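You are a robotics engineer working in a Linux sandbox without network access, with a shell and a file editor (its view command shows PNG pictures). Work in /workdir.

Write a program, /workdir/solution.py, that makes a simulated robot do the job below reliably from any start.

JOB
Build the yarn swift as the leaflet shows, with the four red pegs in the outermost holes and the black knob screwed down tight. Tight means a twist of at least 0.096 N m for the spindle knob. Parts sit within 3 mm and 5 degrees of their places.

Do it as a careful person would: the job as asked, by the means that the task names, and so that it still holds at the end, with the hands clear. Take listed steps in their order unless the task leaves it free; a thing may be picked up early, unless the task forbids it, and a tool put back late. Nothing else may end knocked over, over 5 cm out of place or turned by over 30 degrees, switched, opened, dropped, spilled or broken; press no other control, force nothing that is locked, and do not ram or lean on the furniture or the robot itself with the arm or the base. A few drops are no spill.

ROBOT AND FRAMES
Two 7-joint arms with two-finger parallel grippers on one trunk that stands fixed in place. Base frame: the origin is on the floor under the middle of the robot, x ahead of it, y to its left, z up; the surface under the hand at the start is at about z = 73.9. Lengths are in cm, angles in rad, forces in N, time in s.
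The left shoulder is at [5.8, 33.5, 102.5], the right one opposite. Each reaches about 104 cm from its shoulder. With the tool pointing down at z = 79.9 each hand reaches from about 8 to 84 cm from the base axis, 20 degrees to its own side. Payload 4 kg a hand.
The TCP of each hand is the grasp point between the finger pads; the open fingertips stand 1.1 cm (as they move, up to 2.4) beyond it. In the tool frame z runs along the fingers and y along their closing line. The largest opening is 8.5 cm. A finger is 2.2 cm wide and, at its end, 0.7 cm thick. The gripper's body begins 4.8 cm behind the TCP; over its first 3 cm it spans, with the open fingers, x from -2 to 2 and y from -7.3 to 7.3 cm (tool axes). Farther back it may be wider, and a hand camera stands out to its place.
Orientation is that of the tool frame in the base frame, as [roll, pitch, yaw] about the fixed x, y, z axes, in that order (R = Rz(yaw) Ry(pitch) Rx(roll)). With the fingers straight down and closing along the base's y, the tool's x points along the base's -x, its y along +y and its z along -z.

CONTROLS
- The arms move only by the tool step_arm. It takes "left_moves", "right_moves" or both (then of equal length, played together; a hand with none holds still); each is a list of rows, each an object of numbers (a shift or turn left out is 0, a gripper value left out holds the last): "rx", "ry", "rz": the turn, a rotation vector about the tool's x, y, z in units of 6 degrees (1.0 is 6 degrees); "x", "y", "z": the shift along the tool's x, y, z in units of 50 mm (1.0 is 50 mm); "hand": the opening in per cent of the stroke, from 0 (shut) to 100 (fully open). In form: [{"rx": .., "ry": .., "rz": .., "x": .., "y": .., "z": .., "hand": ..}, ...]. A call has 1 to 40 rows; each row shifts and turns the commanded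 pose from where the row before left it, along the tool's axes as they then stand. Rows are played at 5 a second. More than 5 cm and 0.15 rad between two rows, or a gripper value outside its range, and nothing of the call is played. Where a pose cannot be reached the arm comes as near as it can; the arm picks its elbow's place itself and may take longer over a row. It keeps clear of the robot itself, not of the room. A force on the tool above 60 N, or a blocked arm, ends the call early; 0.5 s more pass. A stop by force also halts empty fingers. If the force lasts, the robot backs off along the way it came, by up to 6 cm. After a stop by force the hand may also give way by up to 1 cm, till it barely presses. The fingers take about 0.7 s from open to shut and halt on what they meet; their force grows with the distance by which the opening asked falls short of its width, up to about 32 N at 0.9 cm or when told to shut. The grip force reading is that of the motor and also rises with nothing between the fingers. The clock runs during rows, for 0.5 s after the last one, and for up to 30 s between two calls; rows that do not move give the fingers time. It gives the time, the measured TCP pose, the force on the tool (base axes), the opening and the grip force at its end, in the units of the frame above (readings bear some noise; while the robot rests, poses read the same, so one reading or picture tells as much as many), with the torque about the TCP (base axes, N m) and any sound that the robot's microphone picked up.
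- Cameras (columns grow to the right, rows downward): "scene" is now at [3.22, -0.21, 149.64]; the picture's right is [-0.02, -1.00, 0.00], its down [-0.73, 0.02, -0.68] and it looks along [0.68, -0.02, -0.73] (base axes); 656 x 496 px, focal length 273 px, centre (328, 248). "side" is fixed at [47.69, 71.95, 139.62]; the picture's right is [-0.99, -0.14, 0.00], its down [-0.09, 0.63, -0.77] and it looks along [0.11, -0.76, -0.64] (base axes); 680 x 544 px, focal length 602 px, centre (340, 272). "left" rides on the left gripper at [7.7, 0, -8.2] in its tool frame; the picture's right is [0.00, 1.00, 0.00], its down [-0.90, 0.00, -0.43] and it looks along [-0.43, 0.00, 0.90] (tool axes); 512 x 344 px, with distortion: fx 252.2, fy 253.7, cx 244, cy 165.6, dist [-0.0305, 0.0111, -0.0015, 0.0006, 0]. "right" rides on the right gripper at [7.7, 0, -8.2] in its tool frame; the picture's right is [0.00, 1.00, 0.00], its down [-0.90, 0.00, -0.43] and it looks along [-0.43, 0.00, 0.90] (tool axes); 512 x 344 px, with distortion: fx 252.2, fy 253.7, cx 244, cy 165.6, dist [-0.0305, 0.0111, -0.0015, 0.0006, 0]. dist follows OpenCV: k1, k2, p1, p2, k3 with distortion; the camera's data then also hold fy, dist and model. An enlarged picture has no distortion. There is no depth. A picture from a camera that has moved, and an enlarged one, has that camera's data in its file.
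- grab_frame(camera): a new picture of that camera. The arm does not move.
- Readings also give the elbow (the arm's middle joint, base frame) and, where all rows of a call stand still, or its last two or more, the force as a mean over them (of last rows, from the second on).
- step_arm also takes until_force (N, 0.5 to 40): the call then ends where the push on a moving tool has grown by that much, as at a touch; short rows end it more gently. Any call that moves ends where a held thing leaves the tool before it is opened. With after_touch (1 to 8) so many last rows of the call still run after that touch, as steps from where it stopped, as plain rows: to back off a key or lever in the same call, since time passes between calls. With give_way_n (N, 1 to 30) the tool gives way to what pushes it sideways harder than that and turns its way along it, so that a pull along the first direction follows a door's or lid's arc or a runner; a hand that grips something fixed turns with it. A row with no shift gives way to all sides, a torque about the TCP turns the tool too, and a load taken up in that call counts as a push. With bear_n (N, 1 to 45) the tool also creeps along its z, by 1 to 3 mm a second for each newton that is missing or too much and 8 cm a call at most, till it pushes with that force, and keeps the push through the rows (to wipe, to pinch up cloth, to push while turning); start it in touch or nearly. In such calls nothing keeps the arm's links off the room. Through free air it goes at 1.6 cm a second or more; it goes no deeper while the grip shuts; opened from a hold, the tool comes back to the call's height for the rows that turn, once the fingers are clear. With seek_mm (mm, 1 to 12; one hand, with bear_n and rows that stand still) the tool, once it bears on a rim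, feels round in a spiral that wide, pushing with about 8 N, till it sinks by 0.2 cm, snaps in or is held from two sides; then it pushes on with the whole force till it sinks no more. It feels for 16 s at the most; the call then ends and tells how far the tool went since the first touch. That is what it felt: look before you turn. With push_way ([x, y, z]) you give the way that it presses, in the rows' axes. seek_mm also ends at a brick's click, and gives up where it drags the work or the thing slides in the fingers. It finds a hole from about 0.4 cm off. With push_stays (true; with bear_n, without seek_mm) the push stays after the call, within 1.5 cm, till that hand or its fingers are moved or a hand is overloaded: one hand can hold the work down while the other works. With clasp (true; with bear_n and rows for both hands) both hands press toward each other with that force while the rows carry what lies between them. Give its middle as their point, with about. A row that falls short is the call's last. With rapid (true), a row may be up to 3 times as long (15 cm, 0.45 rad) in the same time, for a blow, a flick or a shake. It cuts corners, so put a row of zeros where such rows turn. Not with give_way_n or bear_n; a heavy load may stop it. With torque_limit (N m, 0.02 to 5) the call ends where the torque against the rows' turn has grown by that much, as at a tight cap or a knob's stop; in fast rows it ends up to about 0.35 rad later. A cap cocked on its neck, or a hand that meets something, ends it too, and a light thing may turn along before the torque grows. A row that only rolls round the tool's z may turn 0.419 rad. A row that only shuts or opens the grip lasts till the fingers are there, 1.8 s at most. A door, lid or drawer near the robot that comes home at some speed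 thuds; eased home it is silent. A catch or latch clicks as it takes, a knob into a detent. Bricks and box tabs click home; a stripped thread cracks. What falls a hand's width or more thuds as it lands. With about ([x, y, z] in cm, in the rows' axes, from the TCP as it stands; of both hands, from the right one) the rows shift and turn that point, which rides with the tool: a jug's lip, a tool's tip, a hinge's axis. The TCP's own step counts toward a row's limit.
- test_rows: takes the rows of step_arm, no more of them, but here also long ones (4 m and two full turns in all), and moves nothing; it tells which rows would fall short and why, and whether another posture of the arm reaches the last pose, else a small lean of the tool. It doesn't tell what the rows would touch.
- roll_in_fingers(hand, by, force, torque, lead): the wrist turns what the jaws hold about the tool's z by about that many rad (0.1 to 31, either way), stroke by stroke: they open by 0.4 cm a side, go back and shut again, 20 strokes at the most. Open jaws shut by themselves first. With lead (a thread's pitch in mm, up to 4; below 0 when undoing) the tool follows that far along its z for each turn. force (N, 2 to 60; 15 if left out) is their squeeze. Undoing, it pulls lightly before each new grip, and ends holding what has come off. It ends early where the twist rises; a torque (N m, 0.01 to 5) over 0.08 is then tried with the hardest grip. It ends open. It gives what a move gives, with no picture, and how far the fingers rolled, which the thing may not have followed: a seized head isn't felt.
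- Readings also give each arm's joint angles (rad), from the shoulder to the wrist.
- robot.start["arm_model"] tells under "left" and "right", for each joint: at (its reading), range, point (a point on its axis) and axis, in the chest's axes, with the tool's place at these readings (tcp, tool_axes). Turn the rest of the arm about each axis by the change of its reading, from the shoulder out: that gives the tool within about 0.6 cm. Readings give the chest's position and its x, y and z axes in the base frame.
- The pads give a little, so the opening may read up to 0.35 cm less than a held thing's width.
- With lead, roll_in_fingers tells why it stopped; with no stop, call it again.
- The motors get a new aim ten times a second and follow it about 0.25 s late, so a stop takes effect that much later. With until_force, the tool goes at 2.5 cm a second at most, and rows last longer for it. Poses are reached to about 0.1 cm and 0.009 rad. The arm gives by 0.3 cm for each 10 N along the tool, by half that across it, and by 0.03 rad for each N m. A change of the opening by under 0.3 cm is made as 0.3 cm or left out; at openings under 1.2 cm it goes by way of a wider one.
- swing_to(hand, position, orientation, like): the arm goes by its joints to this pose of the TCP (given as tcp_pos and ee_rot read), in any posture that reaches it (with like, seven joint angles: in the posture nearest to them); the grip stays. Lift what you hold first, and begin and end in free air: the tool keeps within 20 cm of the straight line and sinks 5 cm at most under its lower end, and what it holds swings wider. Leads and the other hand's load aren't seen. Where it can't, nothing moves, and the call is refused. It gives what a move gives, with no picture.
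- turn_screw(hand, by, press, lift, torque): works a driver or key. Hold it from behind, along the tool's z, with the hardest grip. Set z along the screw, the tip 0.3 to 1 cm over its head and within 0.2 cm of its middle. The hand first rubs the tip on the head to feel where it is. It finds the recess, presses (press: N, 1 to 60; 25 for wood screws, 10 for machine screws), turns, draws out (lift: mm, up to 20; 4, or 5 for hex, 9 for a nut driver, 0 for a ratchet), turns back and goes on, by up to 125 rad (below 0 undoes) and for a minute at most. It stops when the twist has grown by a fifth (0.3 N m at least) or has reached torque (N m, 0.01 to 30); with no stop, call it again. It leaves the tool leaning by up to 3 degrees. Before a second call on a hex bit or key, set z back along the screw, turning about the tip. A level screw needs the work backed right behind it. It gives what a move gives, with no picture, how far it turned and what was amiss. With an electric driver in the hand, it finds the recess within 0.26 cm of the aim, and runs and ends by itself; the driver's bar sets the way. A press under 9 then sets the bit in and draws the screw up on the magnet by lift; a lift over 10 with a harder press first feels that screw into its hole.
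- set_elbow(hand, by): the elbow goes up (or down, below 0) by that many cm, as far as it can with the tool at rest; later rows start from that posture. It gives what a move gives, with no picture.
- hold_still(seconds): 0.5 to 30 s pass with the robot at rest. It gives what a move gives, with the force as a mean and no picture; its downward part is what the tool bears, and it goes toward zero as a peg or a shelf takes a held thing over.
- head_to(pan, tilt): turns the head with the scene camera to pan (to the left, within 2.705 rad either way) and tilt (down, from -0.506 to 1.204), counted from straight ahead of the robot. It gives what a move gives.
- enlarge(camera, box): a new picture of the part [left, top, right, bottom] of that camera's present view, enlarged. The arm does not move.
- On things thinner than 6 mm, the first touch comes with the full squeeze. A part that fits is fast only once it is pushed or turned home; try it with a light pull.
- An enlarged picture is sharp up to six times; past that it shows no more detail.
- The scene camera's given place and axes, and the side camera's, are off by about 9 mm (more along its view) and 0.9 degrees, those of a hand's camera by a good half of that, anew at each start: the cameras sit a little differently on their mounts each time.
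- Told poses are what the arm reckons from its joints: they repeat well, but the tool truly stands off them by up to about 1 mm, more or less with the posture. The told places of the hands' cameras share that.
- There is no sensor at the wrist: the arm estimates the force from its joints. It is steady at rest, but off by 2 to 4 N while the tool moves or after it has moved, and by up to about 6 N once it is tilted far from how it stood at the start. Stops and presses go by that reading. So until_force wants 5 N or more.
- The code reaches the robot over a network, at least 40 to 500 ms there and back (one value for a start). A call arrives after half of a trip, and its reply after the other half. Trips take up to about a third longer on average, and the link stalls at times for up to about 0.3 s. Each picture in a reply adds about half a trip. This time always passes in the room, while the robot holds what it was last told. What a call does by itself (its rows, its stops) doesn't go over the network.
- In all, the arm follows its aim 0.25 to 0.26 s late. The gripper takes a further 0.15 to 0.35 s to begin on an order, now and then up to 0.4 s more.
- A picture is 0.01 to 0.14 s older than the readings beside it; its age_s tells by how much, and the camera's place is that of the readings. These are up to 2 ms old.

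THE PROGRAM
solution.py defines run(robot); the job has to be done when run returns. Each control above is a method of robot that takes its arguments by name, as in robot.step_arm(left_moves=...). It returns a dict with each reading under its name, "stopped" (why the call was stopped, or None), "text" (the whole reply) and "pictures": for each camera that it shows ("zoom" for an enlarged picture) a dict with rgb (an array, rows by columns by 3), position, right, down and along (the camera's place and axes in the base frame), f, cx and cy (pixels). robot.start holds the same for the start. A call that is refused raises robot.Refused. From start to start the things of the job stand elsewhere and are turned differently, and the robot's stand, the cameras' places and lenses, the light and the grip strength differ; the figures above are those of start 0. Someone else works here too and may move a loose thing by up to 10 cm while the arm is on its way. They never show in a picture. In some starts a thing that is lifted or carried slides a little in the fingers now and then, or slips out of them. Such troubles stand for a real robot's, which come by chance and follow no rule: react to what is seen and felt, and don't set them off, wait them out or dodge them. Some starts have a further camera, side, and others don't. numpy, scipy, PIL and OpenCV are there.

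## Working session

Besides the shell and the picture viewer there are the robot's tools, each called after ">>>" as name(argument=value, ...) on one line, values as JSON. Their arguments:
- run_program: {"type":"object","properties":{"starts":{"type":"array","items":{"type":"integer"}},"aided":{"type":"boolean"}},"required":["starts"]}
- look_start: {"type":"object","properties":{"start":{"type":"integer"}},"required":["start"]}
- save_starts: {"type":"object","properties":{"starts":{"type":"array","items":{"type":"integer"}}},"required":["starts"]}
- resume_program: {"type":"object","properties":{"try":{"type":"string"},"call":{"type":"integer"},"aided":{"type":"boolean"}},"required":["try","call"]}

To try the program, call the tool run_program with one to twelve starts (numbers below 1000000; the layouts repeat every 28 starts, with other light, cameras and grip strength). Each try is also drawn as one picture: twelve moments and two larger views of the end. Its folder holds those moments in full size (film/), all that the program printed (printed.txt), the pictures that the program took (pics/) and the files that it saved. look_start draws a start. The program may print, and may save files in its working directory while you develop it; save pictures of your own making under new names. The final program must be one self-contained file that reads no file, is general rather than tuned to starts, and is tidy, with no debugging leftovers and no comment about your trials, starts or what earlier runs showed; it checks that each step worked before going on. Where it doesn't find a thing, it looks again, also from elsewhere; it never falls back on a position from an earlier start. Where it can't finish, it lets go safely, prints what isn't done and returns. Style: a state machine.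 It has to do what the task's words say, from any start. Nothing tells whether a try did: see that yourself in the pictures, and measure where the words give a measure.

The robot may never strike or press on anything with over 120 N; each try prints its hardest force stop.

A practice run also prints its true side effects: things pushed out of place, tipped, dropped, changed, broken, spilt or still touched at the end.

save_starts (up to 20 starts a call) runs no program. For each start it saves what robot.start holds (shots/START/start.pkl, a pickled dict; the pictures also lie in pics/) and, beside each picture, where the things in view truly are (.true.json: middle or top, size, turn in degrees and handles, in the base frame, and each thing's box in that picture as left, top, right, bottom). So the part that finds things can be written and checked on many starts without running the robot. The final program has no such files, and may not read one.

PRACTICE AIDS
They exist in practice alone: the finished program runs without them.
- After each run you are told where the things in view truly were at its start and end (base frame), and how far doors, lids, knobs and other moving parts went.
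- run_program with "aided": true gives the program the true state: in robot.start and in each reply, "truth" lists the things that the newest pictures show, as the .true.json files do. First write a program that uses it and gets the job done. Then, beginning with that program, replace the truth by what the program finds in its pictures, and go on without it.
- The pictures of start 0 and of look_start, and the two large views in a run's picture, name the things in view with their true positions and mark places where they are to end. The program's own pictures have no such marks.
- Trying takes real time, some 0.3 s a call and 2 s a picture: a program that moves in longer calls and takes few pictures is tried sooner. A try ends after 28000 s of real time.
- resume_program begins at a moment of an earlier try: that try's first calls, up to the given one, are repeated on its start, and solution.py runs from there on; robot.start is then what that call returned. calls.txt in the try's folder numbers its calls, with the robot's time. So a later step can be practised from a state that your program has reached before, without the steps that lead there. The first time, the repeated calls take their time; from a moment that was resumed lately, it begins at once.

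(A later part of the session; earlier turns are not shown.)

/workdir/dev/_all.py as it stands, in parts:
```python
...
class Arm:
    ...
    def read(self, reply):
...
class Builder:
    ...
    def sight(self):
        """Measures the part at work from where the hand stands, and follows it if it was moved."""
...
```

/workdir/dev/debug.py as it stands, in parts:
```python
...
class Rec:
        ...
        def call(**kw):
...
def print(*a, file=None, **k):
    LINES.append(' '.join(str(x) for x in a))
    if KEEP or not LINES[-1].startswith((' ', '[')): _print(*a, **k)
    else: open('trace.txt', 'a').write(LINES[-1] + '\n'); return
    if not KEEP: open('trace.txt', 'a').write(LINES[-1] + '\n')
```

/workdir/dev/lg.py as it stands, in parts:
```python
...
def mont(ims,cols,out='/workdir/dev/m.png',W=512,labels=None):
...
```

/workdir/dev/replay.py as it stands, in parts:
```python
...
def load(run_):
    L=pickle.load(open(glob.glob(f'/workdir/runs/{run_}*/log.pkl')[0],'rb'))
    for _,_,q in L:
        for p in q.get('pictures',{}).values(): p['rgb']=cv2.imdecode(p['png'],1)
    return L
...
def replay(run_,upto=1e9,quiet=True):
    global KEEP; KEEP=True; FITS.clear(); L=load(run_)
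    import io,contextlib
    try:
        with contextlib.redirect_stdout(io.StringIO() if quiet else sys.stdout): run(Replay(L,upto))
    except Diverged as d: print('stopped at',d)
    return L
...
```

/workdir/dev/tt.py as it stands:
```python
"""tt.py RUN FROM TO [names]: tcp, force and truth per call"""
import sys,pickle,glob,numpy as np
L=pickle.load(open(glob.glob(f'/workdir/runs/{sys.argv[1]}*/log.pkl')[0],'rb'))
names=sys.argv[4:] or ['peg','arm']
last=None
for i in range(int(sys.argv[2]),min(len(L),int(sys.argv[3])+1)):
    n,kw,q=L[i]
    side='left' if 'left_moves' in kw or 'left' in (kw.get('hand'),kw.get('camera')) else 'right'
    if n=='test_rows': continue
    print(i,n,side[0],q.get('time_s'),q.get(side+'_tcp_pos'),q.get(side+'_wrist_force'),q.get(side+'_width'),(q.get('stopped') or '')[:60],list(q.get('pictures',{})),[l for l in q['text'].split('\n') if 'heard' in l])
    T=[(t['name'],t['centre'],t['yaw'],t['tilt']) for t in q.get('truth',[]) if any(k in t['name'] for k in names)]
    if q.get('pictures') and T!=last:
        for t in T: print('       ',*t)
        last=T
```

```bash
cd /workdir && sed -i "s/if q.get('pictures') and T!=last/if T and T!=last/" dev/tt.py && python3 dev/tt.py 016_start0 327 330 peg arm knob foot collar; python3 dev/tt.py 016_start0 229 235 peg arm | grep -v "27\.\|32\.\|33\."
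```

```text
327 enlarge l None None None None  ['zoom'] []
        swift foot [61.5, 11.6, 78.0] -105.0 0
        bearing collar [61.5, 11.6, 77.6] -66.0 0
        pale swift arm [61.5, 11.6, 79.2] -72.0 0
        dark swift arm [61.5, 11.6, 79.2] 19.0 3
        red swift peg [67.6, -6.7, 84.2] -102.0 1
        red swift peg [79.7, 17.9, 82.3] -86.0 3
        red swift peg [68.2, 27.3, 79.0] -96.0 0
        red swift peg [55.6, 29.8, 83.2] -98.0 0
        spindle knob [61.5, 11.6, 81.6] -178.0 0
328 step_arm l 585.2 [67.39, -6.65, 84.43] [-0.5, 0.3, -0.8] 1.64  [] []
        swift foot [61.5, 11.6, 78.0] -105.0 0
        bearing collar [61.5, 11.6, 77.6] -66.0 1
        pale swift arm [61.5, 11.5, 79.2] -72.0 2
        dark swift arm [61.5, 11.6, 79.2] 19.0 3
        red swift peg [67.6, -6.7, 83.9] -102.0 1
        red swift peg [79.8, 17.8, 82.2] -86.0 3
        red swift peg [68.2, 27.3, 79.0] -96.0 0
        red swift peg [55.7, 29.7, 83.6] -98.0 2
        spindle knob [61.5, 11.6, 81.6] -178.0 0
329 step_arm l 586.4 [67.37, -6.65, 84.42] [-0.6, 0.2, -1.1] 2.73  [] []
        swift foot [61.5, 11.6, 78.0] -105.0 0
        bearing collar [61.5, 11.6, 77.6] -67.0 0
        pale swift arm [61.4, 11.6, 79.2] -74.0 2
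        dark swift arm [61.5, 11.6, 79.2] 16.0 2
        red swift peg [75.8, -11.5, 75.9] -158.0 94
        red swift peg [80.3, 28.3, 75.9] -138.0 78
        red swift peg [68.2, 27.3, 79.0] -96.0 0
        red swift peg [63.8, 28.2, 80.3] 57.0 146
        spindle knob [61.5, 11.6, 81.6] -178.0 0
330 step_arm l 587.7 [67.33, -6.61, 93.0] [-3.1, 0.1, -1.4] 2.73  [] []
        swift foot [61.5, 11.6, 78.0] -105.0 0
        bearing collar [61.5, 11.6, 77.6] -67.0 0
        pale swift arm [61.4, 11.6, 79.2] -74.0 0
        dark swift arm [61.5, 11.6, 79.2] 16.0 0
        red swift peg [92.1, -6.2, 74.8] -162.0 90
        red swift peg [100.5, 55.5, 74.7] -132.0 94
        red swift peg [68.2, 27.3, 79.0] -96.0 0
        red swift peg [62.3, 37.7, 75.4] 111.0 90
        spindle knob [61.5, 11.6, 81.6] -178.0 0
229 enlarge l None None None None  ['zoom'] []
        pale swift arm [61.5, 11.6, 79.2] -70.0 0
        dark swift arm [61.5, 11.5, 79.2] 20.0 0
        red swift peg [68.0, -6.4, 84.8] -96.0 0
        red swift peg [73.9, 26.8, 79.0] -96.0 0
230 step_arm l 489.8 [67.9, -6.32, 84.18] [-2.4, 0.7, -0.4] 1.64  [] []
        pale swift arm [61.5, 11.6, 79.2] -70.0 0
        dark swift arm [61.5, 11.5, 79.2] 20.0 0
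        red swift peg [68.0, -6.4, 83.8] -95.0 0
        red swift peg [73.9, 26.8, 79.0] -96.0 0
231 enlarge l None None None None  ['zoom'] []
232 enlarge l None None None None  ['zoom'] []
233 step_arm l 491.4 [67.93, -6.31, 83.88] [-2.3, 0.8, 0.0] 1.64  [] []
        pale swift arm [61.5, 11.6, 79.2] -70.0 0
        dark swift arm [61.5, 11.5, 79.2] 20.0 0
        red swift peg [68.1, -6.4, 83.5] -95.0 1
        red swift peg [73.9, 26.8, 79.0] -96.0 0
234 step_arm l 492.6 [67.93, -6.32, 83.89] [-2.3, 1.0, 0.2] 2.73  [] []
        pale swift arm [61.5, 11.6, 79.2] -72.0 0
        dark swift arm [61.5, 11.6, 79.2] 19.0 0
        red swift peg [67.4, -6.6, 83.1] -101.0 0
        red swift peg [73.9, 26.8, 79.0] -96.0 0
235 step_arm l 493.9 [67.84, -6.31, 92.64] [-2.2, 1.5, -1.5] 2.73  [] []
        pale swift arm [61.5, 11.6, 79.2] -72.0 0
        dark swift arm [61.5, 11.6, 79.2] 19.0 0
        red swift peg [67.4, -6.7, 83.1] -102.0 0
        red swift peg [73.9, 26.8, 79.0] -96.0 0
```

```bash
cd /workdir && for s in 3 9 14; do echo "=== $s"; grep -v "identify\|fit_whole\|calibrate_arm" runs/016_start$s/trace.txt | cut -c1-150 > /tmp/t$s.txt; done; sed -n '/FETCH dark/,$p' /tmp/t3.txt | head -40; echo ======; sed -n '/FETCH dark/,$p' /tmp/t9.txt | head -70
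```

```text
=== 3
=== 9
=== 14
[113] t=139.1 FETCH dark left
   grasp right [ 46.75 -20.79  77.7 ] h62 l0
   [120] #61 sight r dark q0.82 moved [-0.08 -0.05 -0.14] err [-0.1  -0.1  -0.16] tilt 0.4/0 dyaw 0.0
[122] t=157.3 PLACE dark right
   placing [59.87 -2.78 81.58] h0 l-0
   [127] #62 measure r dark q0.60 moved [-0.17 -0.02 -0.37] err [-0.18 -0.05 -0.46] tilt 1.3/0 dyaw -0.1
   [127] #63 measure r dark q0.56 moved [-0.02 -0.   -0.07] err [-0.04 -0.02 -0.16] tilt 0.2/0 dyaw -0.4
place: the dark is not seen in the hand
[127] t=161.4 RECOVER dark right
   [129] step_arm t=166.3 stopped in row 7 (right hand): the force on the tool changed by as much as was asked; the commanded pose now lies on the row
Not done: seating the dark, seating the knob, seating the peg 1, seating the peg 2, seating the peg 3, seating the peg 4, tightening the knob
======
[150] t=205.6 FETCH dark left
   grasp left [63.35 -1.4  76.41] h-55 l0
   [156] #58 sight l dark q0.74 moved [ 0.11 -0.09 -0.2 ] err [ 0.07 -0.08 -0.12] tilt 0.3/0 dyaw -0.4
[158] t=217.8 PLACE dark left
   placing [65.38 22.95 80.01] h50 l-0
   [164] #59 measure l dark q0.79 moved [-0.09 -0.15 -0.26] err [-0.06 -0.13 -0.26] tilt 0.3/0 dyaw -0.2
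   [164] #60 measure_base l foot q1.00 moved [-0.05 -0.13  0.  ] err [-0.04 -0.05 -0.16] tilt 0.2/0
   [164] #61 measure_base l pale q0.93 moved [ 0.02  0.03 -0.06] err [ 0.   -0.09 -0.22] tilt 0.3/0 dyaw 0.1
   => load-mouth [-2.72 -2.27  2.02] w 3.07
   [169] #62 measure l dark q0.75 moved [ 0.   -0.02 -0.04] err [ 0.01 -0.13 -0.32] tilt 0.4/0 dyaw 0.1
   [169] #63 measure_base l foot q0.99 moved [ 0.04  0.01 -0.  ] err [ 0.   -0.04 -0.17] tilt 0.2/0
   [169] #64 measure_base l pale q0.88 moved [-0.01  0.   -0.01] err [ 0.04 -0.07 -0.23] tilt 0.7/0 dyaw 0.1
   => load-mouth [ 0.01 -0.09  0.47] w 3.07
   [172] #65 measure l dark q0.83 moved [-0.02  0.01  0.01] err [ 0.   -0.15 -0.29] tilt 0.4/1 dyaw 0.1
   [172] #66 measure_base l foot q1.00 moved [-0.02 -0.01 -0.  ] err [-0.02 -0.05 -0.17] tilt 0.2/0
   [172] #67 measure_base l pale q0.84 moved [ 0.01 -0.01 -0.  ] err [ 0.03 -0.08 -0.24] tilt 1.0/0 dyaw 0.1
   => load-mouth [ 0.01  0.01 -0.6 ] w 3.07
   [173] step_arm t=235.1 stopped in row 6 (left hand): the force on the tool changed by as much as was asked; the commanded pose now lies on the row'
   [174] step_arm t=236.4 stopped in row 2 (left hand): the force on the tool changed by as much as was asked; the commanded pose now lies on the row'
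[176] t=238.8 VERIFY dark left
   [181] #68 measure_base l foot q0.99 moved [-0.03  0.02  0.01] err [-0.05 -0.03 -0.16] tilt 0.2/0
   [181] #69 measure_base l pale q0.81 moved [-0.01  0.01 -0.  ] err [-0.02 -0.06 -0.23] tilt 0.6/0 dyaw 0.1
   [181] #70 is_seated l dark q0.83 moved [-0.14 -0.1  -0.35] err [-0.19 -0.24 -0.45] tilt 0.5/0 dyaw -0.3
[181] t=241.6 CHOOSE dark left
[181] t=241.6 FETCH knob left
   grasp left [ 71.58 -10.3   77.01] h4 l-22
   [187] #71 sight l knob q0.86 moved [-0.32  0.01 -0.22] err [-0.01  0.02 -0.44] tilt 0.0/0
   grasp left [ 71.27 -10.28  76.79] h4 l-22
   [191] #72 sight l knob q0.88 moved [0.03 0.01 0.02] err [ 0.02  0.02 -0.42] tilt 0.0/0
[193] t=257.0 PLACE knob left
   placing [67.34 25.27 83.63] h-23 l-22
   [199] #73 measure l knob q0.84 moved [ 0.03 -0.03  0.02] err [ 0.01 -0.04 -0.29] tilt 0.5/1
   [199] #74 measure_base l foot q1.00 moved [0.11 0.06 0.  ] err [ 0.05  0.02 -0.15] tilt 0.2/0
   => load-mouth [-3.07  1.66  1.2 ] w 3.07
   [204] #75 measure l knob q0.86 moved [-0.02 -0.04  0.03] err [-0.06 -0.08 -0.25] tilt 1.7/1
   [204] #76 measure_base l foot q1.00 moved [ 0.   -0.03  0.03] err [ 0.06 -0.01 -0.12] tilt 0.2/0
   => load-mouth [-0.17  0.05  0.41] w 3.07
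   [207] #77 measure l knob q0.87 moved [-0.04  0.01  0.06] err [-0.05 -0.02 -0.29] tilt 0.3/3
   [207] #78 measure_base l foot q1.00 moved [-0.02  0.01 -0.  ] err [ 0.04 -0.01 -0.13] tilt 0.2/0
   => load-mouth [ 0.09 -0.02 -0.13] w 3.07
   placing [67.26 24.94 83.53] h18 l-25
   [213] #79 measure l knob q0.79 moved [0.05 0.03 0.12] err [ 0.03 -0.04 -0.19] tilt 0.1/3
   [213] #80 measure_base l foot q1.00 moved [-0.    0.    0.01] err [ 0.04 -0.01 -0.12] tilt 0.2/0
   => load-mouth [-3.42 -0.53  1.36] w 3.07
   [217] #81 measure l knob q0.82 moved [-0.01 -0.03 -0.11] err [ 0.06 -0.13 -0.17] tilt 2.4/3
   [217] #82 measure_base l foot q1.00 moved [ 0.03 -0.01  0.01] err [ 0.06 -0.01 -0.11] tilt 0.2/0
   => load-mouth [-0.07 -0.03  0.38] w 3.07
   [220] #83 measure l knob q0.80 moved [-0.02 -0.01  0.11] err [-0.01 -0.05 -0.17] tilt 0.7/5
   [220] #84 measure_base l foot q1.00 moved [ 0.01  0.   -0.  ] err [ 0.07 -0.01 -0.11] tilt 0.2/0
   => load-mouth [-0.01 -0.04 -0.02] w 3.07
   placing [67.4  24.43 83.39] h58 l-27
   [225] #85 measure l knob q0.74 moved [-0.07  0.   -0.15] err [ 0.01 -0.06 -0.27] tilt 0.9/6
   [225] #86 measure_base l foot q1.00 moved [-0.02  0.03 -0.  ] err [ 0.05  0.01 -0.12] tilt 0.2/0
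   => load-mouth [-2.33 -2.66  1.08] w 3.07
   [230] #87 measure l knob q0.80 moved [ 0.02 -0.03 -0.09] err [ 0.08 -0.15 -0.32] tilt 0.9/5
   [230] #88 measure_base l foot q1.00 moved [ 0.01 -0.02  0.02] err [ 0.06 -0.   -0.1 ] tilt 0.2/0
   => load-mouth [-0.   -0.07  0.31] w 3.07
   [233] #89 measure l knob q0.81 moved [-0.08 -0.06 -0.11] err [-0.03 -0.16 -0.47] tilt 2.8/6
   [233] #90 measure_base l foot q1.00 moved [-0.02  0.02 -0.  ] err [ 0.04  0.02 -0.1 ] tilt 0.2/0
   => load-mouth [-0.12 -0.14 -0.34] w 3.07
[237] t=296.6 VERIFY knob left
   [241] #91 measure_base l foot q1.00 moved [ 0.03 -0.01  0.07] err [ 0.07  0.01 -0.03] tilt 0.2/0
   [241] #92 is_seated l knob q0.43 moved [-0.01 -0.   -0.6 ] err [-2.83 -1.99  0.44] tilt 0.0/72
   [243] #93 sight l knob q0.41 moved [ 0.08  0.12 -0.74] err [-2.82 -1.95  0.39] tilt 2.7/72
verify: the knob is not seated
[245] t=299.2 RECOVER knob left
[246] t=305.1 CHOOSE knob left
choose: there is no way to bring the knob to its seat
[246] t=305.1 RECOVER knob left
[247] t=333.4 CHOOSE knob left
```

```bash
cd /workdir && cat > solution.py <<'EOF'
def show(tag, r):
    print(tag, r['time_s'], r['left_tcp_pos'], r['left_wrist_force'], r['left_wrist_torque'], r['left_width'], r['left_finger_force'])
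    print('     ', [(t['name'][:4], t['centre'], t['yaw'], t['tilt']) for t in r['truth'] if 'peg' in t['name'] or 'arm' in t['name']])
def run(robot):
    show('start', robot.start)
    for w in (0.8, 1.1, 1.4, 1.7, 2.0, 2.3, 2.7):
        show(w, robot.step_arm(left_moves=[{'hand': 100 * w / 8.5}]))
EOF
```

```text
(no output)
```

>>> resume_program(try="016_start0", call=328, aided=true)

```text
start 0: the program ran to its end; ended at 594 s after 7 calls; force stops 0; side effects: none; picture: runs/017_start0/film.png
truly, at the start (base frame, cm): swift foot middle [67.4, -1.4, 78.0], turned -96.0 degrees; bearing collar middle [60.8, -29.8, 75.3], turned -61.0 degrees; pale swift arm middle [50.0, 12.5, 75.4], turned 82.0 degrees; dark swift arm middle [53.6, -18.7, 75.4], turned -96.0 degrees; red swift peg middle [68.8, 33.0, 79.0], turned -96.0 degrees; red swift peg middle [74.5, 32.5, 79.0], turned -96.0 degrees; red swift peg middle [68.2, 27.3, 79.0], turned -96.0 degrees; red swift peg middle [73.9, 26.8, 79.0], turned -96.0 degrees; spindle knob middle [58.3, -34.7, 75.9], turned -104.0 degrees; green project tray middle [61.4, -0.8, 74.9], turned -96.0 degrees
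truly, at the end (base frame, cm): swift foot middle [61.5, 11.6, 78.0], turned -105.0 degrees; bearing collar middle [61.5, 11.6, 77.6], turned -66.0 degrees; pale swift arm middle [61.5, 11.7, 79.2], turned -76.0 degrees; dark swift arm middle [61.5, 11.7, 79.2], turned 13.0 degrees; red swift peg middle [66.3, -6.8, 83.1], turned -122.0 degrees; red swift peg middle [94.0, 20.0, 74.8], turned -23.0 degrees; red swift peg middle [68.2, 27.3, 79.0], turned -96.0 degrees; red swift peg middle [73.9, 75.2, 49.3], turned 174.0 degrees; spindle knob middle [61.5, 11.6, 81.6], turned -178.0 degrees; green project tray middle [61.4, -0.8, 74.9], turned -96.0 degrees; swift leaflet middle [103.2, -11.9, 87.0], turned -103.0 degrees
rk', [61.5, 11.6, 79.2], 19.0, 3), ('red ', [67.6, -6.7, 83.9], -102.0, 1), ('red ', [79.8, 17.8, 82.2], -86.0, 3), ('red ', [68.2, 27.3, 79.0], -96.0, 0), ('red ', [55.7, 29.7, 83.6], -98.0, 2)]
0.8 586.0 [67.37, -6.66, 84.44] [-0.6, 0.4, -0.6] [-0.01, -0.28, -0.07] 1.64 31.9
      [('pale', [61.5, 11.5, 79.2], -72.0, 2), ('dark', [61.5, 11.5, 79.2], 19.0, 3), ('red ', [67.6, -6.7, 83.9], -102.0, 1), ('red ', [79.8, 17.8, 82.1], -86.0, 3), ('red ', [68.2, 27.3, 79.0], -96.0, 0), ('red ', [55.7, 29.7, 83.6], -98.0, 2)]
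1.1 587.3 [67.37, -6.66, 84.45] [-0.5, 0.2, -0.9] [-0.03, -0.28, -0.07] 1.64 19.8
      [('pale', [61.5, 11.5, 79.2], -72.0, 2), ('dark', [61.5, 11.5, 79.2], 19.0, 4), ('red ', [67.6, -6.7, 83.9], -102.0, 1), ('red ', [79.8, 17.8, 82.1], -86.0, 4), ('red ', [68.2, 27.3, 79.0], -96.0, 0), ('red ', [55.7, 29.7, 83.6], -98.0, 2)]
1.4 588.2 [67.37, -6.66, 84.45] [-0.5, 0.2, -0.9] [-0.02, -0.3, -0.07] 1.64 20.3
      [('pale', [61.5, 11.5, 79.2], -72.0, 2), ('dark', [61.5, 11.5, 79.2], 19.0, 4), ('red ', [67.6, -6.7, 83.9], -102.0, 1), ('red ', [79.8, 17.8, 82.1], -86.0, 4), ('red ', [68.2, 27.3, 79.0], -96.0, 0), ('red ', [55.7, 29.7, 83.6], -98.0, 2)]
1.7 590.0 [67.36, -6.72, 84.5] [-2.1, -1.4, -0.6] [-0.13, -0.49, 0.0] 1.77 0.3
      [('pale', [61.5, 11.7, 79.2], -76.0, 0), ('dark', [61.5, 11.7, 79.1], 13.0, 0), ('red ', [66.3, -6.5, 83.2], -121.0, 5), ('red ', [92.5, 20.6, 74.8], 158.0, 90), ('red ', [68.2, 27.3, 79.0], -96.0, 0), ('red ', [61.3, 55.1, 74.8], -108.0, 90)]
2.0 591.3 [67.38, -6.66, 84.42] [-2.3, 1.0, -1.0] [-0.18, -0.51, -0.04] 2.08 0.1
      [('pale', [61.5, 11.7, 79.2], -76.0, 0), ('dark', [61.5, 11.7, 79.2], 13.0, 0), ('red ', [66.3, -6.6, 83.1], -121.0, 4), ('red ', [94.0, 20.0, 74.8], -23.0, 90), ('red ', [68.2, 27.3, 79.0], -96.0, 0), ('red ', [73.9, 75.2, 49.3], 174.0, 90)]
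2.3 592.7 [67.38, -6.68, 84.43] [-2.2, 1.1, -1.2] [-0.21, -0.52, -0.04] 2.36 0.1
      [('pale', [61.5, 11.7, 79.2], -76.0, 0), ('dark', [61.5, 11.7, 79.2], 13.0, 0), ('red ', [66.3, -6.8, 83.1], -122.0, 1), ('red ', [94.0, 20.0, 74.8], -23.0, 90), ('red ', [68.2, 27.3, 79.0], -96.0, 0), ('red ', [73.9, 75.2, 49.3], 174.0, 90)]
2.7 594.0 [67.38, -6.68, 84.43] [-2.2, 0.9, -1.2] [-0.18, -0.5, -0.04] 2.67 0.0
      [('pale', [61.5, 11.7, 79.2], -76.0, 0), ('dark', [61.5, 11.7, 79.2], 13.0, 0), ('red ', [66.3, -6.8, 83.1], -122.0, 0), ('red ', [94.0, 20.0, 74.8], -23.0, 90), ('red ', [68.2, 27.3, 79.0], -96.0, 0), ('red ', [73.9, 75.2, 49.3], 174.0, 90)]
```

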